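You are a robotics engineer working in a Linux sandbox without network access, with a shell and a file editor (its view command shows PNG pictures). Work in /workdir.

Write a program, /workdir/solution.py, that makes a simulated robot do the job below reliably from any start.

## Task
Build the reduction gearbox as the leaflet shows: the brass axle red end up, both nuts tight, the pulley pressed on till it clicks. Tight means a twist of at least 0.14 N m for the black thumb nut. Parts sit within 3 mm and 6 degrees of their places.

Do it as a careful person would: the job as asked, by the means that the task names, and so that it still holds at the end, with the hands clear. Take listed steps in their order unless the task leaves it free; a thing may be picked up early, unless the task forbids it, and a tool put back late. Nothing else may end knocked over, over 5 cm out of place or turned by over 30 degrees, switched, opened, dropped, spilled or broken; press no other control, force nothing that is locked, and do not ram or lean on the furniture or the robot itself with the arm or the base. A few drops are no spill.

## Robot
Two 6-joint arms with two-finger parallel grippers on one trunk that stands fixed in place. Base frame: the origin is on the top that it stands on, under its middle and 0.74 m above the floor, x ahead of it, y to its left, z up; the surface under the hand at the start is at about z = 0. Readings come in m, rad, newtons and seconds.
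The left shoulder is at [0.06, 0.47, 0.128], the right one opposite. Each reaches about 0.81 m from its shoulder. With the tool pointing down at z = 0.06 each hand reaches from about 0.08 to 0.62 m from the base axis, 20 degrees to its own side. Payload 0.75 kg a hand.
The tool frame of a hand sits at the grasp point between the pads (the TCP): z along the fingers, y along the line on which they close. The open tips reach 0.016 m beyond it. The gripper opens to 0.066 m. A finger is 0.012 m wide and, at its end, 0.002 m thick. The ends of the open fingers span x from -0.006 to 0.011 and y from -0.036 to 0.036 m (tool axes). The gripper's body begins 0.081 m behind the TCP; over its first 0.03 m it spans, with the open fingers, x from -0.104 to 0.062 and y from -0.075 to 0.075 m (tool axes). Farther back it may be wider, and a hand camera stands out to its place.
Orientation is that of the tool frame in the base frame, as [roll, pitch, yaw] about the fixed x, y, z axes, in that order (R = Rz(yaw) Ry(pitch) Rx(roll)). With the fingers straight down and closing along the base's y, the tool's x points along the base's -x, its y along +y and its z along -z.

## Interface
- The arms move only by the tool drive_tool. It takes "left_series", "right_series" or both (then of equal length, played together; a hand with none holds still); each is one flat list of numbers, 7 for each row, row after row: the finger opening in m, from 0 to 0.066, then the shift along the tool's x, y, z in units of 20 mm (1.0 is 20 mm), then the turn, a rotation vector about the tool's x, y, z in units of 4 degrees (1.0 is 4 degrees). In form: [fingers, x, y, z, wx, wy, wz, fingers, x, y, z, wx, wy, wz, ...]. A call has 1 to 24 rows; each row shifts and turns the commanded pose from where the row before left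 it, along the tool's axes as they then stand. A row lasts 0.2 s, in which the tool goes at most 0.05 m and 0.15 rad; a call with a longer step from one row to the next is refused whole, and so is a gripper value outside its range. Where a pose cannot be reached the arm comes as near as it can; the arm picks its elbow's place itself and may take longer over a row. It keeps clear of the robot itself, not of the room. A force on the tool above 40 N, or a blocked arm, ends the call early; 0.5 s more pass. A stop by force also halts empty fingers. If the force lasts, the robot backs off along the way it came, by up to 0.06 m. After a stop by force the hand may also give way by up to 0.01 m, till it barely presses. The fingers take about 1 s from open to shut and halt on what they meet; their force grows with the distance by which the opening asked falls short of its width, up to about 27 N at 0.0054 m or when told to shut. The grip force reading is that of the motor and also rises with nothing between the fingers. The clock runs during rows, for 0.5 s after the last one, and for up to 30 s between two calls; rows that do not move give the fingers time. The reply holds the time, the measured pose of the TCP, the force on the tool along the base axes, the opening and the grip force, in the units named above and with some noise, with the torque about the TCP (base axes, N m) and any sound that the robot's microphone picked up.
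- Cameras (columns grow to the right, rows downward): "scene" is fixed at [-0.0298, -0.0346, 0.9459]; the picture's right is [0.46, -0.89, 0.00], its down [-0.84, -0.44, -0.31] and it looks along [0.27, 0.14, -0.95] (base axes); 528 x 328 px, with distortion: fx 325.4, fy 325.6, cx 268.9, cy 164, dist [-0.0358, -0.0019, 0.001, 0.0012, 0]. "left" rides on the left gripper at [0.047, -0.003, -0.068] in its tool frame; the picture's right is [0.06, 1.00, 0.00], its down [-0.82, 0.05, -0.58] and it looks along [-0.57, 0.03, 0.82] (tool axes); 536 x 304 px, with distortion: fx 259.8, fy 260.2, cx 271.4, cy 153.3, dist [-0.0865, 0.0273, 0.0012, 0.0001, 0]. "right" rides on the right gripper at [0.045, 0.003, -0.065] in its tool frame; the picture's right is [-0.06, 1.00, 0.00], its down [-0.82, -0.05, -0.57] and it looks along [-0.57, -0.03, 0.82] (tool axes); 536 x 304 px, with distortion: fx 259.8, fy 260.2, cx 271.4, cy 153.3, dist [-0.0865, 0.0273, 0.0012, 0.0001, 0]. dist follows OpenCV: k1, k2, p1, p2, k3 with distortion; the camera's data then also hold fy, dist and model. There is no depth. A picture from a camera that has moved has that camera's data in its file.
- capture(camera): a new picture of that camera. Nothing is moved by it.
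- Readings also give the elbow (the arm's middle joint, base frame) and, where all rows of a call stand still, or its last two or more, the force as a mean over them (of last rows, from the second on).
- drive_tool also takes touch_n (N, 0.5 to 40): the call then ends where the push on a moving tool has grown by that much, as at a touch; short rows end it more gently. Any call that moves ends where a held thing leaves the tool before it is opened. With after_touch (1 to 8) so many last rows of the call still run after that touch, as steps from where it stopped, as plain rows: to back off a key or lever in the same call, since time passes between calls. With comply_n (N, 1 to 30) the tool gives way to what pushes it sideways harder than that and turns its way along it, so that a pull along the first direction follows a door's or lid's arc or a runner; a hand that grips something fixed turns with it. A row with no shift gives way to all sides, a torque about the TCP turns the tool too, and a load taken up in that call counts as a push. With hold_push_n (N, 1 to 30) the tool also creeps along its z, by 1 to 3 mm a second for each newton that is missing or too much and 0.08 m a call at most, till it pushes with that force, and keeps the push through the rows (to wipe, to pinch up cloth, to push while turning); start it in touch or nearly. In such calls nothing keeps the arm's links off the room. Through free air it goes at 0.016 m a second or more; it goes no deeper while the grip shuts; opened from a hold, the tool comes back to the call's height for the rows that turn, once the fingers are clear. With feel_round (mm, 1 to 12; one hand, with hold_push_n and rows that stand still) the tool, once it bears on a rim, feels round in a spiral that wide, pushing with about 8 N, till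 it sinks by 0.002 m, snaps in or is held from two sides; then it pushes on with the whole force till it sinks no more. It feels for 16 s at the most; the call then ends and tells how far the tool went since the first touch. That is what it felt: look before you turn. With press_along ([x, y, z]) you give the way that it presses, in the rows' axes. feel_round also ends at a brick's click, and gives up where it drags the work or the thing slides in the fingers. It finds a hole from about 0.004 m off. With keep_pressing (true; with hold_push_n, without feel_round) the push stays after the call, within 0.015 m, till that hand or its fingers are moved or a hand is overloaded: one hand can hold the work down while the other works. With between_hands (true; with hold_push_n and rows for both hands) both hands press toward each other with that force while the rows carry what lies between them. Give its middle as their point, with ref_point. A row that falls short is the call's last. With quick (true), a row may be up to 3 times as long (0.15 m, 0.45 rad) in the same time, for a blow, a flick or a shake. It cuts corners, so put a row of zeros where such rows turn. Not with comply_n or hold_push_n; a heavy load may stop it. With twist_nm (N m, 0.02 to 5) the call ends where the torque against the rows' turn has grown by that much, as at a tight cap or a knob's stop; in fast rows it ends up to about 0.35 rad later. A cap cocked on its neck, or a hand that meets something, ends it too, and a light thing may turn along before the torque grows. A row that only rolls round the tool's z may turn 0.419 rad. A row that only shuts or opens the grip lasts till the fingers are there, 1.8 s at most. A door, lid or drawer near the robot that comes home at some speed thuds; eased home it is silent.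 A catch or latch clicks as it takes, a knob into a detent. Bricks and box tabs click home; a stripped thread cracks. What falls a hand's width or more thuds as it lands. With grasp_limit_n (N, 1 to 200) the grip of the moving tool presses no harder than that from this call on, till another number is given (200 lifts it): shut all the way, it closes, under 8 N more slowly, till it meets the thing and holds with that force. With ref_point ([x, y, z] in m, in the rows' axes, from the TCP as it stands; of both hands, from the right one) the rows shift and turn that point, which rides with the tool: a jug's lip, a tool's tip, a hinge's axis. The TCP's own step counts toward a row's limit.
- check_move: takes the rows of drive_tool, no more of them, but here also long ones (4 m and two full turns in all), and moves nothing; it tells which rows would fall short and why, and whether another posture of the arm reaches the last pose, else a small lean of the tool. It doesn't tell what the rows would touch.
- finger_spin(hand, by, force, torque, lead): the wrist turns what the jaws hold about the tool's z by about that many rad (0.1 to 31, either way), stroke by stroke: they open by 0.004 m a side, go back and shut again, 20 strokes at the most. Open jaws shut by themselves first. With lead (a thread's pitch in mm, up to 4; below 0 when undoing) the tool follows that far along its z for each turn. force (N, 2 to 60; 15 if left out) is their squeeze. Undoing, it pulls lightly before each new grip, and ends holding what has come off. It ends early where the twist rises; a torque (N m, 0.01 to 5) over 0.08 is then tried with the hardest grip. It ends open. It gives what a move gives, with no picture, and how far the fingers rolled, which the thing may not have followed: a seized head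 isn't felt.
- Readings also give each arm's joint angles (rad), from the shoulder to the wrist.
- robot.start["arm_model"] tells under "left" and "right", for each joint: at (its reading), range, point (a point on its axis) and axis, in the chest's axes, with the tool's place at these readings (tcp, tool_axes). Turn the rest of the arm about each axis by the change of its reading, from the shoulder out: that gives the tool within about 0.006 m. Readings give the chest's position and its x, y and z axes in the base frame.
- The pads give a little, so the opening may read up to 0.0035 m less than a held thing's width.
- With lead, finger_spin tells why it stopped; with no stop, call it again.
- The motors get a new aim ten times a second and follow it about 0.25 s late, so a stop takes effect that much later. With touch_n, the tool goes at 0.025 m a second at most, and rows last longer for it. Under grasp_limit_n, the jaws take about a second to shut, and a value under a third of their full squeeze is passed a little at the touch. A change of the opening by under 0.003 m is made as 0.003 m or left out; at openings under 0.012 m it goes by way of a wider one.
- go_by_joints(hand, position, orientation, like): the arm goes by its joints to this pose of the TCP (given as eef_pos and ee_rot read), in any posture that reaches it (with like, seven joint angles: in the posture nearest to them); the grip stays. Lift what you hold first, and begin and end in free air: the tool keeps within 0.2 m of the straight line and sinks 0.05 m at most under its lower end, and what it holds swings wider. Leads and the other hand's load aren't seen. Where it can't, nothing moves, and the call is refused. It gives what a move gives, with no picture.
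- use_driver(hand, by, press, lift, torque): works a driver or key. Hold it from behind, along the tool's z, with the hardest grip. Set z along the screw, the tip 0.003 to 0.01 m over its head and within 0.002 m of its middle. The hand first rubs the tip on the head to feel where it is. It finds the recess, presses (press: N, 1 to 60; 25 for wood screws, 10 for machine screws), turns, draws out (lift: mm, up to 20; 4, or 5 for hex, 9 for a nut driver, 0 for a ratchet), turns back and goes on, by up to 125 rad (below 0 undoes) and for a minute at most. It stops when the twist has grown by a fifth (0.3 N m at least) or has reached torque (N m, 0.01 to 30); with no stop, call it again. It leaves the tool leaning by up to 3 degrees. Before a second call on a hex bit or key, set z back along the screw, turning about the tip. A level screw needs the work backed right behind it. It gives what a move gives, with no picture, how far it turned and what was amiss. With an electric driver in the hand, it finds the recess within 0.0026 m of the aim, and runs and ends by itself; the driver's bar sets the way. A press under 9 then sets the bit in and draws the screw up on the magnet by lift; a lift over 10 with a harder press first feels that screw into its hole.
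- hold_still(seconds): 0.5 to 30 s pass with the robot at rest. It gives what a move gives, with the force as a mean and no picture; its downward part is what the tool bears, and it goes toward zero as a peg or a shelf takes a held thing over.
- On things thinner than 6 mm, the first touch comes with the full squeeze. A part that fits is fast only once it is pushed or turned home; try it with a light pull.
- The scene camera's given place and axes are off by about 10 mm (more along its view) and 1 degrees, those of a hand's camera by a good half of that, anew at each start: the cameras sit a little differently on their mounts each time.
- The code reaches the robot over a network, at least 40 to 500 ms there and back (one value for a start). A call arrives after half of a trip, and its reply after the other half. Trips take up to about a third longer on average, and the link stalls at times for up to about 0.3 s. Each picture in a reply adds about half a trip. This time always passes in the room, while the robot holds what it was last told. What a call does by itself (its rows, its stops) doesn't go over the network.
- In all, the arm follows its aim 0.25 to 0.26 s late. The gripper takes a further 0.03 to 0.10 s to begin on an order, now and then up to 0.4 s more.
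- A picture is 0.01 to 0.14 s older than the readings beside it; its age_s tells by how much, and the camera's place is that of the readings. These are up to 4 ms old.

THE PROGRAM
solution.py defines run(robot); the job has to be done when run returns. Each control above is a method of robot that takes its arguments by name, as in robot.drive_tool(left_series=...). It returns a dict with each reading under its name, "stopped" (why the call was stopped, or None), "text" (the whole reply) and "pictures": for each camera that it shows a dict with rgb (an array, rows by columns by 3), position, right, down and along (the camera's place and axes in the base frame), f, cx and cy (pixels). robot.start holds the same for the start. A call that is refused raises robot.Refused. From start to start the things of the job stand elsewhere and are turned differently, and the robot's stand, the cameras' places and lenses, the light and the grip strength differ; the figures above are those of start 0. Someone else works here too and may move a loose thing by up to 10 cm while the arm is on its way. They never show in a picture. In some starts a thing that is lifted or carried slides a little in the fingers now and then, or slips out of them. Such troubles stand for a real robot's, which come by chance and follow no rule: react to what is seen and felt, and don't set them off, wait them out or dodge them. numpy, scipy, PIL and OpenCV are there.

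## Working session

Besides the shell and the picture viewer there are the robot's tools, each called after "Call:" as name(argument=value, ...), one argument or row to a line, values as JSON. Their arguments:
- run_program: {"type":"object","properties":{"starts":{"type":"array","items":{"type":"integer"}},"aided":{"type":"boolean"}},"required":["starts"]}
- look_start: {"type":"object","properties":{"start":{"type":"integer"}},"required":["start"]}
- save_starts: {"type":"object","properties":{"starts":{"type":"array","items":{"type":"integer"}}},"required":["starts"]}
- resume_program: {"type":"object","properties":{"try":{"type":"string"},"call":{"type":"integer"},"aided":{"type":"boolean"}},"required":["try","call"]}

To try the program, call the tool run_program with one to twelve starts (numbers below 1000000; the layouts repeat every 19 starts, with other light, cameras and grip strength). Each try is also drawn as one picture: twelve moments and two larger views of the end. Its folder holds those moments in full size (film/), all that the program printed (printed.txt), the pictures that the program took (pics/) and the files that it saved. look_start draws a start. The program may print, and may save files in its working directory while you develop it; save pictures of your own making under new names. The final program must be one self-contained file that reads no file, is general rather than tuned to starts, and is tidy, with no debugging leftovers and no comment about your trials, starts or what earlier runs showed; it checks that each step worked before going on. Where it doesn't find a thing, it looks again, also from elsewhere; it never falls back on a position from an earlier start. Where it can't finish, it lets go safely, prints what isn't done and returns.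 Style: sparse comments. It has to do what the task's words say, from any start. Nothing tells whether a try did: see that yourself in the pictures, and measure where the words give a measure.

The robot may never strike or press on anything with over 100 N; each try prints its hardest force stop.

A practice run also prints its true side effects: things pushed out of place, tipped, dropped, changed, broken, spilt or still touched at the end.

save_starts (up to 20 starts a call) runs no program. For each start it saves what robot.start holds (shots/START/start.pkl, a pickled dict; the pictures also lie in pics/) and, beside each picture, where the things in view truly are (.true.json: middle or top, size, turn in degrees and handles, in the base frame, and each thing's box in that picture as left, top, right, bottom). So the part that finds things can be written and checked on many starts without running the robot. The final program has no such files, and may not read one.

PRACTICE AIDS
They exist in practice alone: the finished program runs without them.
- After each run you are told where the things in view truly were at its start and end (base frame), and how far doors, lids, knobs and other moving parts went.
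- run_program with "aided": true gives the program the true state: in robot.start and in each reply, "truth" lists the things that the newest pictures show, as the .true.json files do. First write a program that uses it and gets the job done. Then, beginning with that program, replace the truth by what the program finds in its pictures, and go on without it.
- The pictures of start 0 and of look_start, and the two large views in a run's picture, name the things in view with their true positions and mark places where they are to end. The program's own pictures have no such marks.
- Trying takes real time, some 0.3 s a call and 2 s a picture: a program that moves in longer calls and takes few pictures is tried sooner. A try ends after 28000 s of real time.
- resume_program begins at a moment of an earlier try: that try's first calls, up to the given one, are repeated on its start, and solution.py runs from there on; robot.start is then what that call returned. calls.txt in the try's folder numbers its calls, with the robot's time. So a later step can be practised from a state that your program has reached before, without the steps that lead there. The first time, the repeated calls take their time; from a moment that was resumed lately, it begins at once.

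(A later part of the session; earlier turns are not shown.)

```bash
cd /workdir && awk '/=== plan/{f=1} f' runs/026_start9/printed.txt | cut -c1-200 | grep -v "^long collar" | grep -v -E "hover|sees|settled" | head -100
```

```text
[73] === plan Step(kind='motor', x=-55.0, seat=6, low=15.5, mouth=22) motor 5.63 left lean -16.00 [-0.7  0.6  1.4  0.3  0.9  2.3]
[89] shut 22.40 29.10 [ 1.  -0.5 -0. ]
[91] held 22.40 0.74 0.67 moved [-0.7  0.  -0.7] up [16.5 -0. ] est [487.8 156.2  32. ] true [491, 153] foot 32 tilt 0
[91] === deliver 2.71 15.50 [-1.2  0.3  1.8 -0.1  1.2 -0.5]
[96] held 22.40 0.68 0.66 moved [0.1 0.  0.1] up [16.1  0. ] est [175.7 129.  100.5] true [178, 129] foot 101 tilt 0
[96] bed 0.80 0.35 [ 0.6  0.4 -0.2  0.3 -0.1 -0.2] at [197.   77.1  -0.2] true [199, 77] foot 0 tilt 0
[98] held 22.40 0.69 0.66 moved [ 0.5 -0.1 -0.3] up [15.9  0.1] est [178.5 129.2  35.2] true [182, 129] foot 35 tilt 0
[98] bed 0.71 0.34 [-0.4 -0.5  0.6 -0.1  0.1  0.1] at [196.5  77.3   0.3] true [199, 77] foot 0 tilt 0
[100] held 22.40 0.70 0.66 moved [ 0.1 -0.  -0.5] up [16.3  0.1] est [176.8 129.5  27.7] true [180, 130] foot 28 tilt 0
[100] bed 0.77 0.35 [ 0.1 -0.1  0.1  0.   0.   0. ] at [196.4  77.2   0.4] true [199, 77] foot 0 tilt 0
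[102]   down 0.00 [-0.7 -0.6  0.4] [ 0.1  1.8 -1.7] 
[103]   down -2.50 [ 0.9  0.3 -1.8] [-0.7 -0.2 -0.9] 
[104]   down -5.00 [ 0.2 -0.3 -4.5] [-0.6 -1.  -0.1] 
[105] lower 7.50 [ 0.5 -0.2  9.5] [-0.4  1.9  0.8] 
[112] bed 0.87 0.74 [ 0.3 -0.1  0.6 -0.3 -0.   0.1] at [196.5  76.8   0.6] true [199, 77] foot 0 tilt 0
[112] inspect motor 0.51 0.71 [ 0.  -0.1  1.7] or 0.66 [0.1 0.2 8.4] true [179, 128] foot 16 tilt 0
[121] push 5 [-1.2 -0.1  8. ] [ 0.4 -0.1  3.4] 
[122] push 5 [-0.4 -0.   5.8] [0.5 0.3 4.7] 
[123] push 5 [-1.3  0.1  3.4] [-0.1  0.1  4.6] 
[124] push 8 [-1.5 -0.3 -0.6] [-0.1 -0.1  5.9] 
[128] === plan Step(kind='steel axle', x=-25.0, seat=22, low=22, mouth=34) steel axle 0.00 left lean 0.00 [-0.6 -0.3  2.6  0.   0.9  0.2]
[139] shut 4.80 28.80 [ 0.1 -0.1  0.1]
[141] held 4.80 0.64 0.46 moved [0.2 0.  0. ] up [ 0.3 -0.1] est [223.9 373.8  38.4] true [229, 373] foot 38 tilt 0
[141] === deliver 0.00 22 [-1.3  0.2  1.8  0.   1.  -0.1]
[145] held 4.80 0.78 0.48 moved [-0.1  0.1 -0.2] up [ 0.4 -0.1] est [188.2 100.1 100.1] true [191, 99] foot 100 tilt 0
[145] bed 0.77 0.42 [-0.7  0.5  0.4  0.  -0.2 -0. ] at [196.7  77.6   0.4] true [199, 77] foot 0 tilt 0
[147] held 4.80 0.80 0.46 moved [ 0.1 -0.1 -0.1] up [ 0.5 -0. ] est [190.1 103.1  47.7] true [193, 103] foot 47 tilt 0
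[147] bed 0.79 0.49 [ 0.5  0.   0.  -0.   0.1  0. ] at [196.9  77.2   0.4] true [199, 77] foot 0 tilt 0
[149] held 4.80 0.79 0.46 moved [ 0.1  0.  -0. ] up [ 0.5 -0.1] est [188.7  99.3  39.5] true [191, 99] foot 39 tilt 0
[149] bed 0.77 0.46 [-0.4 -0.1 -0.2  0.   0.1  0. ] at [196.7  77.5   0.2] true [199, 77] foot 0 tilt 0
[151]   down 0.00 [-0.5  0.2  0.6] [-0.2  0.3 -0.7] 
[152]   down -2.50 [-0.2 -0.2 -1.6] [-0.4  1.6 -0.2] 
[153]   down -5.00 [ 0.  -0.6 -4.6] [-0.4 -0.9  0. ] 
[154] lower 2.39 [ 0.1 -0.4  3.6] [-0.7  1.   0. ] 
[155] lower -2 [ 0.3 -0.2  0.6] [0.2 0.2 3.3] 
[161] bed 0.86 0.80 [ 0.7 -0.4  0.5 -0.2 -0.1 -0.1] at [196.6  76.7   0.5] true [199, 77] foot 0 tilt 0
[161] inspect steel axle 0.79 0.77 [-0.1 -0.   0.2] or 0.78 [-0.2  0.1  0.9] true [190, 100] foot 22 tilt 0
[161] === plan Step(kind='steel axle', x=7.4, seat=22, low=22, mouth=34) steel axle 0.00 left lean 0.00 [-0.7 -0.3  2.5  0.   0.9  0.3]
[173] shut 4.60 28.90 [-0.1 -0.1  0.6]
[175] held 4.60 0.71 0.47 moved [ 0.3 -0.1 -0. ] up [ 0.1 -0. ] est [224.6 335.   37.6] true [230, 335] foot 38 tilt 0
[175] === deliver 0.00 22 [-1.3  0.3  1.7  0.   1.1 -0.1]
[179] held 4.60 0.83 0.47 moved [ 0.1  0.2 -0.1] up [ 0.1 -0.2] est [200.6  69.6  99.7] true [203, 69] foot 100 tilt 0
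[179] bed 0.75 0.44 [-0.7  0.2  0.2 -0.2 -0.  -0. ] at [196.6  77.5   0.2] true [199, 77] foot 0 tilt 0
[181] held 4.60 0.80 0.47 moved [-0.   0.  -0.1] up [ 0.2 -0.3] est [201.1  72.1  48.4] true [203, 72] foot 48 tilt 0
[181] bed 0.75 0.49 [ 0.1  0.2  0.1  0.1 -0.   0.1] at [196.8  77.5   0.2] true [199, 77] foot 0 tilt 0
[183] held 4.60 0.78 0.47 moved [ 0.2 -0.   0. ] up [-0.1 -0.2] est [200.8  69.1  39.9] true [203, 69] foot 40 tilt 0
[183] bed 0.74 0.48 [ 0.  -0.2  0.1 -0.   0.   0. ] at [196.6  77.4   0.3] true [199, 77] foot 0 tilt 0
[185]   down 0.00 [-0.7 -0.3 -0.5] [ 0.9 -0.4 -0.5] 
[186]   down -2.50 [-0.4 -0.4 -2. ] [-1.2  1.5 -0.5] 
[187]   down -5.00 [ 0.3 -0.6 -4.5] [ 0.9 -0.2 -0.7] 
[188] lower 2.53 [ 0.1 -0.4  2.7] [-0.3 -0.5 -1.6] 
[189] lower -2 [ 0.3 -0.5  0.2] [ 0.5  1.1 -1.1] 
[195] bed 0.86 0.77 [ 0.7 -0.4  0.3 -0.2 -0.1 -0. ] at [196.4  76.6   0.3] true [199, 77] foot 0 tilt 0
[195] inspect steel axle 0.74 0.77 [-0.4  0.  -0.3] or 0.74 [-0.4  0.1  0.4] true [202, 70] foot 22 tilt 0
[195] === plan Step(kind='brass axle', x=42.2, seat=22, low=22, mouth=34) brass axle 0.00 left lean 0.00 [-0.8 -0.2  2.4  0.   0.9 -0.1]
[207] shut 4.80 29.40 [-0.8  0.4  0. ]
[209] held 4.80 0.73 0.47 moved [-0.2  0.  -0.2] up [0.9 0. ] est [226.  298.7  38. ] true [231, 298] foot 38 tilt 0
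[209] === deliver 0.00 22 [-1.3  0.4  1.5  0.   1.2 -0.1]
[214] held 4.80 0.69 0.46 moved [-0.1 -0.2 -0.1] up [1.  0.1] est [211.6  39.1  99.3] true [214, 38] foot 99 tilt 0
[214] bed 0.72 0.33 [-0.7  0.6  0.  -0.2 -0.2 -0.2] at [196.7  77.5   0. ] true [199, 77] foot 0 tilt 0
[216] held 4.80 0.76 0.46 moved [0.4 0.2 0.1] up [1.1 0. ] est [212.6  38.9  47.1] true [215, 37] foot 46 tilt 1
[216] bed 0.75 0.36 [ 0.  -0.   0.2 -0.   0.1  0.1] at [196.7  77.5   0.3] true [199, 77] foot 0 tilt 0
[218] held 4.80 0.79 0.47 moved [0.1 0.1 0.1] up [ 1.  -0.2] est [211.6  38.8  40.4] true [214, 37] foot 39 tilt 1
[218] bed 0.76 0.39 [-0.1  0.1  0.1  0.   0.  -0. ] at [196.7  77.6   0.3] true [199, 77] foot 0 tilt 0
[222]   down 0.00 [-1.1 -1.1 -0.3] [-1.  -1.6 -0.6] 
[223]   down -2.50 [ 1.  -1.3 -0.2] [ 0.5 -0.6 -0.6] 
[225] held 4.80 0.78 0.47 moved [-0.1  0.1  0. ] up [ 0.9 -0.2] est [212.1  37.5  38.5] true [214, 36] foot 37 tilt 0
[227]   down 0.00 [-1.8 -0.3  0.8] [-1.3  1.4 -0.1] 
[228]   down -2.50 [-0.7 -0.4 -0.8] [-1.   1.4  0. ] 
[229]   down -5.00 [-0.3 -0.5 -4.2] [-0.1 -0.1 -0.9] 
[230] lower 2.84 [-0.1 -0.3  2.8] [ 1.5 -3.1  0.2] 
[231] lower -2 [ 0.3 -0.2  0.8] [ 0.7 -0.8  1.9] 
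[237] bed 0.82 0.91 [ 0.7 -0.6  0.3 -0.2 -0.2  0.2] at [196.4  76.8   0.3] true [199, 77] foot 0 tilt 0
[237] inspect brass axle 0.86 0.80 [ 0.1  0.  -0.4] or 0.87 [0.  0.1 0.3] true [214, 38] foot 22 tilt 0
[237] === plan Step(kind='long collar', x=42.2, seat=34, low=34, mouth=88) long collar 2.41 left lean -16.00 [-0.9 -0.3  2.7 -0.2  0.9 -0.5]
[255] shut 0.00 19.70 [0.1 0.  0.9]
[255] TROUBLE the long collar is not in the fingers 
[261] search long collar [(np.float64(0.77), 'long collar', array([116., 349.,   0.]), -0.0), (np.float64(0.47), 'lying long collar', array([ 92., 568.,   0.]), 2.3), (np.float64(0.44), 'lying long co
[265] search long collar [(np.float64(0.74), 'long collar', array([115., 349.,   0.]), 0.0), (np.float64(0.68), 'long collar', array([116., 349.,   0.]), 0.0), (np.float64(0.49), 'lying long collar', 
[265] TROUBLE row 1 steps farther than a row can; nothing moved 
[266] TROUBLE row 1 steps farther than a row can; nothing moved 
[267] TROUBLE row 1 steps farther than a row can; nothing moved 
[268] TROUBLE row 1 steps farther than a row can; nothing moved 
[269] TROUBLE row 1 steps farther than a row can; nothing moved 
[270] TROUBLE row 1 steps farther than a row can; nothing moved 
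[271] TROUBLE row 1 steps farther than a row can; nothing moved 
[272] TROUBLE row 1 steps farther than a row can; nothing moved 
[273] TROUBLE row 1 steps farther than a row can; nothing moved 
[274] TROUBLE row 1 steps farther than a row can; nothing moved 
[275] TROUBLE row 1 steps farther than a row can; nothing moved 
[276] TROUBLE row 1 steps farther than a row can; nothing moved 
[277] TROUBLE row 1 steps farther than a row can; nothing moved 
[277] GAVE UP the long collar could not be fitted
row 1 steps farther than a row can; nothing moved
row 1 steps farther than a row can; nothing moved
row 1 steps farther than a row can; nothing moved
........................................................................................................................................................................................................
```

```bash
cd /workdir && wc -l src/*.py dev/*.py && cat build.sh && cat src/a_geo.py src/d_arm.py
```

```text
    89 src/a_geo.py
   193 src/b_shapes.py
   282 src/c_vision.py
   216 src/d_arm.py
    52 src/e_calib.py
   153 src/f_world.py
   897 src/g_job.py
    25 dev/base0.py
    45 dev/bed0.py
    45 dev/bed1.py
    11 dev/calls.py
    84 dev/env.py
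    26 dev/err.py
    27 dev/fing.py
    62 dev/fing2.py
    32 dev/kin0.py
    78 dev/log.py
    14 dev/mont.py
    27 dev/parts0.py
    12 dev/rd.py
    31 dev/refine.py
    21 dev/sheet.py
    18 dev/stiff.py
    23 dev/t_stair.py
    13 dev/t_survey.py
    13 dev/trk.py
    65 dev/v0.py
    12 dev/vs.py
  2566 total
#!/bin/bash
# build.sh final | build.sh [try call [extra.py]]
cd /workdir
if [ "$1" = final ]; then cat src/*.py | grep -v '# dev$' > solution.py
else cat src/*.py dev/log.py $3 > solution.py; [ -n "$2" ] && echo "RESUME=('$1',$2)" >> solution.py; fi
python -m py_compile solution.py && wc -l solution.py
"""Builds the reduction gearbox of the leaflet. Lengths are in mm, angles in rad."""
import itertools
from functools import cached_property, lru_cache
from math import acos, asin, atan2, cos, hypot, pi, radians, sin
from typing import NamedTuple

import cv2
import numpy as np
from numpy.linalg import norm
from scipy.spatial.transform import Rotation

UP = np.array([0., 0., 1.])


class Trouble(Exception):
    """Something that did not work, and may be tried again."""


class Impasse(Exception):
    """Something that ends the job."""


# ---------------------------------------------------------------- geometry

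def rot(*vector):
    return cv2.Rodrigues(np.array(vector, float))[0]


def rotvec(R):
    return Rotation.from_matrix(R).as_rotvec()


def frame(R=np.eye(3), p=(0, 0, 0)):
    M = np.eye(4)
    M[:3, :3], M[:3, 3] = R, p
    return M


def shift(*p):
    return frame(p=p)


def flat(x, y, yaw=0., z=0.):
    return frame(rot(0, 0, yaw), (x, y, z))


def inv(M):
    return frame(M[:3, :3].T, -M[:3, :3].T @ M[:3, 3])


def apply(M, points):
    return np.asarray(points, float) @ M[:3, :3].T + M[:3, 3]


def twist(x):
    return frame(rot(*x[3:]), x[:3])


def untwist(M):
    return np.r_[M[:3, 3], rotvec(M[:3, :3])]


def skew(p):
    return np.array([[0, -p[2], p[1]], [p[2], 0, -p[0]], [-p[1], p[0], 0]])


def adjoint(M):
    A = np.zeros((6, 6))
    A[:3, :3] = A[3:, 3:] = M[:3, :3]
    A[:3, 3:] = skew(M[:3, 3]) @ M[:3, :3]
    return A


def wrap(angle, period=2 * pi):
    return (angle + period / 2) % period - period / 2


def heading(M):
    return atan2(M[1, 0] - M[0, 1], M[0, 0] + M[1, 1])


def tool_down(yaw, lean=0.):
    """Fingers down; the hand camera looks toward yaw, and lean swings the tips that way."""
    return rot(0, 0, yaw) @ rot(0, pi - lean, 0)


def grid(*axes):
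    return np.stack(np.meshgrid(*axes, indexing='ij'), -1).reshape(-1, len(axes)).astype(float)


# ---------------------------------------------------------------- arms

JOINTS = [0, 1, 3, 4, 5, 6]
OPEN = 66.


class Arm:
    """One arm. Joint values q are the motors' readings; pose(q) is where the tool truly is."""

    def __init__(self, robot, side):
        self.robot, self.side = robot, side
        start = robot.start
        model = start['arm_model'][side]
        points = np.array(model['point']) * 1000
        self.shoulder = points[1] + np.array(start['chest position']) * 1000
        upper = points[3] - points[1]
        self.upper, self.fore = norm(upper), norm(points[5] - points[3])
        self.hand = norm(np.array(model['tcp']) * 1000 - points[5])
        self.bend = asin(np.cross(model['axis'][1], UP) @ upper / self.upper) - model['at'][1]
        self.mirror = np.sign(model['axis'][0][2])
        self.signs = np.array([self.mirror, 1, 1, self.mirror, 1, self.mirror])
        self.low, self.high = np.array(model['range'])[JOINTS].T
        self.errors, self.offset = np.zeros(len(ERROR_PRIOR)), np.eye(4)
        self.band, self.sag = np.ones(6), np.zeros(6)
        self.grip, self.heard = OPEN, ''
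        self.read(start)
        self.aim = self.q.copy()
        self.told_mount = inv(self.chain(self.q)[0]) @ camera_pose(start['pictures'][side])
        self.mount = self.told_mount

    def chain(self, q):
        """The tool's frame, and each joint's axis and a point on it."""
        R1 = rot(0, 0, q[0])
        elbow = self.shoulder + R1 @ [sin(q[1] + self.bend), 0, cos(q[1] + self.bend)] * self.upper
        R3 = R1 @ rot(0, q[1] + q[2] - pi / 2, 0)
        wrist = elbow + R3[:, 0] * self.fore
        R4 = R3 @ rot(q[3], 0, 0)
        R = R4 @ rot(0, q[4] + pi / 2, 0) @ rot(0, 0, q[5])
        axes = np.array([UP, R1[:, 1], R1[:, 1], R3[:, 0], R4[:, 1], R[:, 2]])
        points = np.array([self.shoulder, self.shoulder, elbow, wrist, wrist, wrist])
        return frame(R, wrist + R[:, 2] * self.hand), axes, points

    def solve(self, T):
        d = T[:3, 3] - T[:3, 2] * self.hand - self.shoulder
        span = min(norm(d), self.upper + self.fore - 0.01)
        inner = acos((self.upper ** 2 + span ** 2 - self.fore ** 2) / (2 * self.upper * span))
        outer = acos((span ** 2 - self.upper ** 2 - self.fore ** 2) / (2 * self.upper * self.fore))
        q = [atan2(d[1], d[0]), atan2(hypot(d[0], d[1]), d[2]) - inner - self.bend, outer + self.bend]
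        W = (rot(0, 0, q[0]) @ rot(0, q[1] + q[2] - pi / 2, 0)).T @ T[:3, :3] @ rot(0, -pi / 2, 0)
        return np.array(q + [atan2(W[1, 0], -W[2, 0]), acos(np.clip(W[0, 0], -1, 1)), atan2(W[0, 1], W[0, 2])])

    def jacobian(self, q, point=None):
        T, axes, points = self.chain(q)
        point = T[:3, 3] if point is None else point
        return np.vstack([np.cross(axes, point - points).T, axes.T])

    def load(self, q):
        """The lever, in dm, of the hand's weight about each joint."""
        T, axes, points = self.chain(q)
        return (np.cross(apply(T, HAND_MASS) - points, -UP) * axes).sum(1) / 100

    def error_terms(self, q):
        """How zero offsets, give under the arm's weight and play turn each joint."""
        load = self.load(q)
        return np.hstack([np.eye(6), np.diag(load - [0, 4.5, 2.8, 0, 0, 0])[:, 1:5],
                          np.diag(np.tanh(load * 15))[:, 3:5]])

    def wobble(self, q):
        """Covariance of the hand's twist in the room that no calibration explains."""
        J, A = self.jacobian(q, np.zeros(3)), adjoint(self.chain(q)[0])
        return J @ np.diag(JOINT_WOBBLE ** 2) @ J.T + A @ spread_of(.25, .25, .25, .05, .05, .05) @ A.T

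    def links(self, q):
        return q + self.error_terms(q) @ self.errors

    def pose(self, q=None):
        return self.chain(self.links(self.q if q is None else q))[0] @ self.offset

    def joints(self, T):
        q = self.solve(T @ inv(self.offset))
        return q - self.error_terms(q - self.errors[:6]) @ self.errors

    def read(self, reply):
        side = self.side
        self.reply = reply
        q = np.array(reply[side + '_joint angles'])[JOINTS] * self.signs
        J, miss = self.jacobian(q)[:3], np.array(reply[side + '_eef_pos']) * 1000 - self.chain(q)[0][:3, 3]
        self.q = q + J.T @ np.linalg.solve(J @ J.T + np.eye(3) * 150 ** 2, miss)
        self.gap = reply[side + '_finger_gap'] * 1000
        self.heard += reply.get('heard', '')
        self.force = np.array(reply.get(side + '_mean force', reply[side + '_wrist_force']))

    def send(self, aims, **options):
        """Plays a list of joint aims, one row each."""
        for first in range(0, len(aims), 24):
            series, last = [], self.chain(self.aim)[0]
            for aim in aims[first:first + 24]:
                T = self.chain(aim)[0]
                step = untwist(inv(last) @ T)
                series += [self.grip / 1000, *(step[:3] / 20), *(step[3:] / radians(4))]
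                last = T
            self.read(self.robot.drive_tool(**{self.side + '_series': [float(v) for v in series]}, **options))
            self.aim = aim
            if self.reply['stopped']:
                self.aim = self.q.copy()
                if 'left the tool' in self.reply['stopped']:
                    raise Trouble('the part slipped out of the fingers')
                return False
        return True

    def lead(self, q, way):
        """The aim that brings the joints to q against their sag and friction, when they come that way."""
        load = abs(self.load(q))
        sag = SAG + SAG_BY_LOAD * load + self.sag
        return q - sag + way * self.band * (FRICTION + FRICTION_BY_LOAD * load)

    def track(self, path, learn=True):
        """Follows a joint path. Each aim leads its joint by the friction, and at the end lets off."""
        last, aims, way = self.q, [], np.zeros(6)
        for q in path:
            moves = abs(q - last) > 0.001
            way, last = np.where(moves, np.sign(q - last), way), np.where(moves, q, last)
            aims.append(self.lead(q, way))
        waits = 2 if len(path) > 1 and abs(path[-1] - path[-2]).max() > 0.02 else 1
        done = self.send(self.spaced(aims + aims[-1:] * waits + [self.lead(path[-1], 0)]))
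        if done and learn:
            miss = np.clip(self.q - path[-1], -0.008, 0.008) * abs(way)
            self.sag += 0.5 * miss
            self.band = np.clip(self.band - 0.15 * miss * way / (FRICTION + 3 * FRICTION_BY_LOAD), 0.4, 2)
        return done

    def press(self, T, point, force, wiggle=(), **options):
        """Bears straight down at a point of the tool, while the wrist leads it through (x, y, turn) offsets.

        An aim that merely lay lower would make the soft arm slide outward.
        """
        q = self.joints(T)
        J = self.jacobian(q, apply(T, point))
        give = -J[2] * force / STIFFNESS
        way = np.sign(give) * [0, 1, 1, 0, 0, 0]
        aims, last = [self.lead(q, way) + give] * 2, np.zeros(3)
        for offset in wiggle:
            turn = np.linalg.solve(J[[0, 1, 5], 3:], offset)
            way[3:], last = np.sign(turn - last), turn
            aims.append(self.lead(q + np.r_[0, 0, 0, turn], way) + give)
        way[3:] = 0
        return self.send(self.spaced(aims + [self.lead(q, way) + give] * 2), **options)

    def spaced(self, aims):
        out, last = [], self.aim
        for aim in aims:
            step = untwist(inv(self.chain(last)[0]) @ self.chain(aim)[0])
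            n = int(max(norm(step[:3]) / 42, norm(step[3:]) / 0.135, abs(aim - last).max() / 0.2)) + 1
            out += [last + (aim - last) * (i + 1) / n for i in range(n)]
            last = aim
        return out

    def line(self, T, step, start=None):
        """Joint path on which the tool goes straight and turns evenly."""
        q0, q1 = self.q if start is None else start, self.joints(T)
        A, B = self.chain(q0)[0], self.chain(q1)[0]
        spin = q1[5] - q0[5]
        n = int(max(norm(B[:3, 3] - A[:3, 3]) / step, abs(q1 - q0).max() / 0.13)) + 1
        path = []
        for t in np.arange(1, n + 1) / n:
            z = A[:3, 2] * (1 - t) + B[:3, 2] * t
            z /= norm(z)
            y = np.cross(z, [1, 0, 0])
            y /= norm(y)
            q = self.solve(frame(np.c_[np.cross(y, z), y, z], A[:3, 3] * (1 - t) + B[:3, 3] * t))
            path.append(np.r_[q[:5], q0[5] + spin * t])
        return path

    def go(self, T, step=30., learn=True):
        return self.track(self.line(T, step), learn)

    def look(self):
        return View(self.robot.capture(camera=self.side)['pictures'][self.side], self)

    def polar(self, radius, inward, lean, height):
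        yaw = -radians(inward) * np.sign(self.shoulder[1])
        return frame(tool_down(yaw, radians(lean)), (*self.shoulder[:2] + [radius * cos(yaw), radius * sin(yaw)], height))

    def fingers(self, gap, **options):
        self.grip = gap
        self.send([self.aim], **options)

    def roll(self, angle, pace=0.4, **options):
        """Turns the last joint alone, by pace in each row."""
        n = int(abs(angle) / pace) + 1
        return self.send([self.aim + np.eye(6)[5] * angle * (i + 1) / n for i in range(n)], **options)

    def sync(self):
        """Gives the arm an absolute aim at the place where it stands."""
        self.aim = self.q.copy()
        T = self.chain(self.aim)[0]
        self.read(self.robot.go_by_joints(
            hand=self.side, position=(T[:3, 3] / 1000).tolist(),
            orientation=Rotation.from_matrix(T[:3, :3]).as_euler('xyz').tolist(),
            like=np.insert(self.aim * self.signs, 2, 0).tolist()))


FRICTION, FRICTION_BY_LOAD = np.array([[4, 2, 3.5, 2.5, 3, 4], [0, 2.6, 2, 0, 0, 0]]) / 1000
SAG, SAG_BY_LOAD = np.array([[0, -4, 0, 0, -1, 0], [0, 5, 3.5, 0, 0, 0]]) / 1000
STIFFNESS = np.array([160, 320, 320, 70, 70, 70]) * 1000.
JOINT_WOBBLE = np.radians([0.07, 0.07, 0.07, 0.2, 0.15, 0.15])
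OFFSET_PRIOR = spread_of(0.6, 0.6, 1.5, 0.25, 0.25, 0.25)
HAND_MASS = np.array([-10., 0., -110.])
ERROR_PRIOR = np.radians([0.7, 0.7, 0.7, 2.5, 2.5, 3., .1, .1, .5, .5, .2, .2])


def camera_pose(picture):
    U, _, V = np.linalg.svd(np.array([picture['right'], picture['down'], picture['along']]).T)
    return frame(U @ V, np.array(picture['position']) * 1000)
```

```bash
cd /workdir && cat src/f_world.py src/e_calib.py
```

```text
# ---------------------------------------------------------------- the table

# Survey poses round a shoulder: radius, degrees toward the other arm, degrees of lean.
SURVEY = [(150, -10, -18), (205, 35, -27), (205, 80, -27), (300, 85, -10), (300, 57, -10), (300, 28, -10),
          (300, 0, -10), (420, 15, 0), (450, 35, 0), (500, 52, 5), (470, 68, 0)]
LOOSE = {'rack': 1, 'green gear': 1, 'yellow gear': 1, 'pulley': 1, 'white gear': 1, 'thumb nut': 2, 'short collar': 1,
         'long collar': 1, 'motor': 1}
REST_HEIGHT, BED_HEIGHT = 12., 22.
ON_TABLE = spread_of(4, 4, 0.1, 0.1, 0.1, 4)


def own_axes(spread, pose, axes=np.eye(4)):
    """A twist's covariance, given along axes, in the frame of pose."""
    A = adjoint(inv(pose) @ axes)
    return A @ spread @ A.T


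def level(pose, floor):
    return flat(*pose[:2, 3], heading(pose), floor)


def apart(a, b):
    return norm(a[:2, 3] - b[:2, 3])


def sight(view, shape, floor=0., doubt=1., others=(), most=3):
    """Likely places of a shape in a picture, the best first, as (merit, fit).

    doubt tells how many times worse than a calibrated one the camera's pose is known.
    """
    found = []
    proposals = view.proposals(shape, floor, view.eye + 200 * view.camera[:3, 2], 300, most, others)
    if shape.radius > 40 and len(shape.paint) == 1:
        proposals += [(colour, pose @ flat(0, 0, pi)) for colour, pose in proposals]
    for colour, pose in proposals:
        if view.outline(shape, pose, others)[1] < (0.7 if shape.round else 0.35):
            continue
        spread = ON_TABLE + own_axes(spread_of(1.5, 1.5, 1.5, 0.3, 0.3, 0.3), pose, view.camera) * doubt ** 2
        fit = view.match(shape, pose, (5, 5, 0), spread, others)
        if not shape.round:
            fit = view.fit(shape, pose, spread, others, fit.pose, (8, 6, 4, 3, 2, 1.5) if doubt > 2 else (3, 2, 1.5))
        if fit.seen > (0.8 if shape.round else 0.4):
            found.append((fit.support * min(1., 0.5 + 0.7 * colour), fit))
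    return sorted(found, key=lambda pair: -pair[0])


def gather(views, kind, floor, doubt, least, taken=()):
    """Groups the sightings of a kind by place. Gives (thing, sightings), the best attested first."""
    groups, tolerance = [], 10 * doubt
    found = [(merit, view, fit) for view in views for merit, fit in sight(view, SHAPES[kind], floor, doubt)]
    for merit, view, fit in sorted(found, key=lambda item: -item[0]):
        pose = level(fit.pose, floor)
        if merit < least or any(thing.covers(pose) for thing in taken):
            continue
        for group in groups:
            thing = group[1]
            if apart(thing.pose, pose) < tolerance and (thing.shape.round or abs(heading(inv(pose) @ thing.pose)) < 0.3):
                break
        else:
            group = [0., Thing(kind, pose), []]
            groups.append(group)
        group[0] += (merit - least + 0.05) * fit.seen
        group[2].append((view, group[1], fit))
    return [group[1:] for group in sorted(groups, key=lambda group: -group[0])]


# ---------------------------------------------------------------- planning

@lru_cache(None)
def hand_points(gap):
    """Points on the fingers, and on the gripper's body with its camera."""
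    levels = np.arange(TIP, -70, -6.)
    back, front, thick = (np.interp(-levels, [-TIP, 20, 45, 70], values)
                          for values in ([-4, -15, -24, -30], [10, 16, 27, 30], [2, 20, 33, 40]))
    fingers = np.vstack([np.c_[back + (front - back) * u, side * (gap / 2 + thick * v), levels] for side in (-1, 1)
                         for u, v in ((0, 0), (1, 0), (0, .5), (1, .5), (0, 1), (.5, 1), (1, 1))])
    wide = 42 + gap / 2
    body = np.vstack([grid(np.linspace(-104, 62, 12), [-25, 0, 25], [-81, -111, -150]),
                      grid([-30, 0, 30], np.linspace(-wide, wide, 9), [-81, -111]),
                      grid([64], [-21, 0, 21], [-56]), grid([80], [-21, 21], [-75])])
    return fingers, body


TIP = 18.
TRUNK = Shape(cores=[(0, 52, 0, 110), (0, 18, 0, 900)])
ARM_FOOT = Shape(cores=[(0, 95, 0, 20), (0, 55, 0, 170)])
REST = Shape(blocks=[(62, 13, 0, REST_HEIGHT)])


class Room:
    """What is known of the things round the robot."""

    def __init__(self, arms):
        self.things = []
        self.fixtures = [(TRUNK, np.eye(4))] + [(ARM_FOOT, flat(*arm.shoulder[:2])) for arm in arms]
        self.leaflet, self.wall = np.inf, max(arm.shoulder[1] for arm in arms) + 25

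    def furnish(self, bridge):
        """The bridge's rest, the leaflet behind it and the wall on the left keep their places to one another."""
        self.fixtures.append((REST, level(bridge.pose, 0)))
        self.leaflet, self.wall = bridge.pose[0, 3] + 75, max(self.wall, bridge.pose[1, 3] + 545)

    def all(self, kind):
        return [thing for thing in self.things if thing.kind == kind]

    def known(self, *but):
        return [thing for thing in self.things if thing not in but and not thing.lost]

    def near(self, thing):
        return [other for other in self.known(thing) if apart(other.pose, thing.pose) < 160 + other.shape.radius]

    def clearance(self, points, but=(), fixtures_only=False):
        centre = points.mean(0)
        spread = norm(points - centre, axis=1).max() + 40
        solids = self.fixtures + [(thing.shape, thing.pose) for thing in self.known(*but) if not fixtures_only]
        return min([40.] + [shape.distance(apply(inv(pose), points)).min() for shape, pose in solids
                            if norm(pose[:2, 3] - centre[:2]) < spread + shape.radius
                            and points[:, 2].min() < pose[2, 3] + shape.height + 40])

    def strain(self, arm, T):
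        """How awkward a pose is for the arm's joints; infinite where it is out of reach."""
        q = arm.joints(T)
        if q[2] < 0.5 or q[2] > 2.7 or abs(q[3]) > 1.2 or q[4] < 0.4 or (np.minimum(q - arm.low, arm.high - q) < 0.1).any():
            return np.inf
        return (max(0, 1.15 - q[2]) / 0.35) ** 2 + 0.4 * q[3] ** 2 + 0.03 * q[5] ** 2 + max(0, q[4] - 1.9) * 5

    def risk(self, arm, T, gap, but=()):
        """How near the hand comes to things; infinite where it would touch."""
        fingers, body = (apply(T, points) for points in hand_points(gap))
        _, _, joints = arm.chain(arm.joints(T))
        forearm = np.linspace(joints[2], joints[3], 12)
        margins = np.array([self.clearance(fingers, but) - 1, min(self.clearance(body, but), body[:, 2].min()) - 4,
                            self.clearance(forearm, but, True) - 36, self.wall - joints[2, 1]])
        if margins.min() < 0:
            return np.inf
        points = np.vstack([fingers, body])
        beyond = (points[:, 0] - self.leaflet - 0.45 * points[:, 2])[points[:, 2] < 280].max(initial=-99)
        return 3 * max(0, 1 - margins[0] / 8) ** 2 + 3 * max(0, 1 - margins[1] / 25) ** 2 + (max(0, beyond + 10) / 15) ** 2

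    def best_pose(self, arm, poses, gap, but=(), rises=(0.,)):
        """The cheapest of (cost, pose) pairs that the arm reaches freely, also when raised by rises."""
        rated = [(cost + max(self.strain(arm, shift(0, 0, rise) @ T) for rise in (rises[0], rises[-1])), T)
                 for cost, T in poses]
        best = np.inf, None
        for cost, T in sorted(rated, key=lambda pair: pair[0]):
            if cost >= best[0]:
                break
            cost += max(self.risk(arm, shift(0, 0, rise) @ T, gap, but) for rise in rises)
            if cost < best[0]:
                best = cost, T
        return best


# ---------------------------------------------------------------- calibration

def calibrate(sightings, rounds=6):
    """Least squares for the arms' errors and the things' places, from (view, thing, fit) triples."""
    views, things = (list(dict.fromkeys(s[k] for s in sightings)) for k in (0, 1))
    arms = list(dict.fromkeys(view.arm for view in views))
    index, total, n = {}, 0, len(ERROR_PRIOR)
    for items, size in ((arms, n + 6), (views, 6), (things, 3)):
        for item in items:
            index[item], total = np.arange(total, total + size), total + size
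    wobbles = {view: np.zeros(6) for view in views}
    floor = spread_of(0.2, 0.2, 0.4, 0.5, 0.5, 0.1)
    for turn in range(rounds):
        H, g = np.eye(total) * 1e-6, np.zeros(total)

        def add(columns, J, weight, miss):
            H[np.ix_(columns, columns)] += J.T @ weight @ J
            g[columns] += J.T @ weight @ miss

        for arm in arms:
            add(index[arm][:n], np.eye(n), np.diag(ERROR_PRIOR ** -2), arm.errors)
            add(index[arm][n:], np.eye(6), np.linalg.inv(OFFSET_PRIOR), untwist(arm.offset))
        for view in views:
            weight, miss = np.linalg.inv(view.arm.wobble(view.q)), wobbles[view]
            add(index[view], np.eye(6), weight / (1 + miss @ weight @ miss / 30), miss)
        for view, thing, fit in sightings:
            arm = view.arm
            tool = arm.pose(view.q)
            camera = twist(wobbles[view]) @ tool @ arm.mount
            pose, weight = thing.pose, np.linalg.solve(np.eye(6) + fit.information @ floor, fit.information)
            if thing.shape.round:
                pose = frame(rot(0, 0, heading(camera @ fit.relative)), pose[:3, 3])
                weight = weight - np.outer(weight[5], weight[5]) / (weight[5, 5] + 1e-6)
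            miss = untwist(inv(camera @ fit.relative) @ pose) - fit.pull
            by_camera = np.hstack([arm.jacobian(arm.links(view.q), np.zeros(3)) @ arm.error_terms(view.q),
                                   adjoint(tool), np.eye(6)])
            by_thing = adjoint(inv(pose) @ thing.pose)[:, [0, 1, 5]]
            tolerance = 20 * 10 ** max(0, 3 - turn)
            add(np.r_[index[arm], index[view], index[thing]], np.hstack([-adjoint(inv(pose)) @ by_camera, by_thing]),
                weight / (1 + miss @ weight @ miss / tolerance), miss)
        step = -np.linalg.solve(H, g)
        for arm in arms:
            arm.errors = arm.errors + step[index[arm][:n]]
            arm.offset = arm.offset @ twist(step[index[arm][n:]])
        for view in views:
            wobbles[view] += step[index[view]]
        for thing in things:
            x, y, yaw = step[index[thing]]
            thing.pose = thing.pose @ flat(x, y, 0 if thing.shape.round else yaw)
    return wobbles
```

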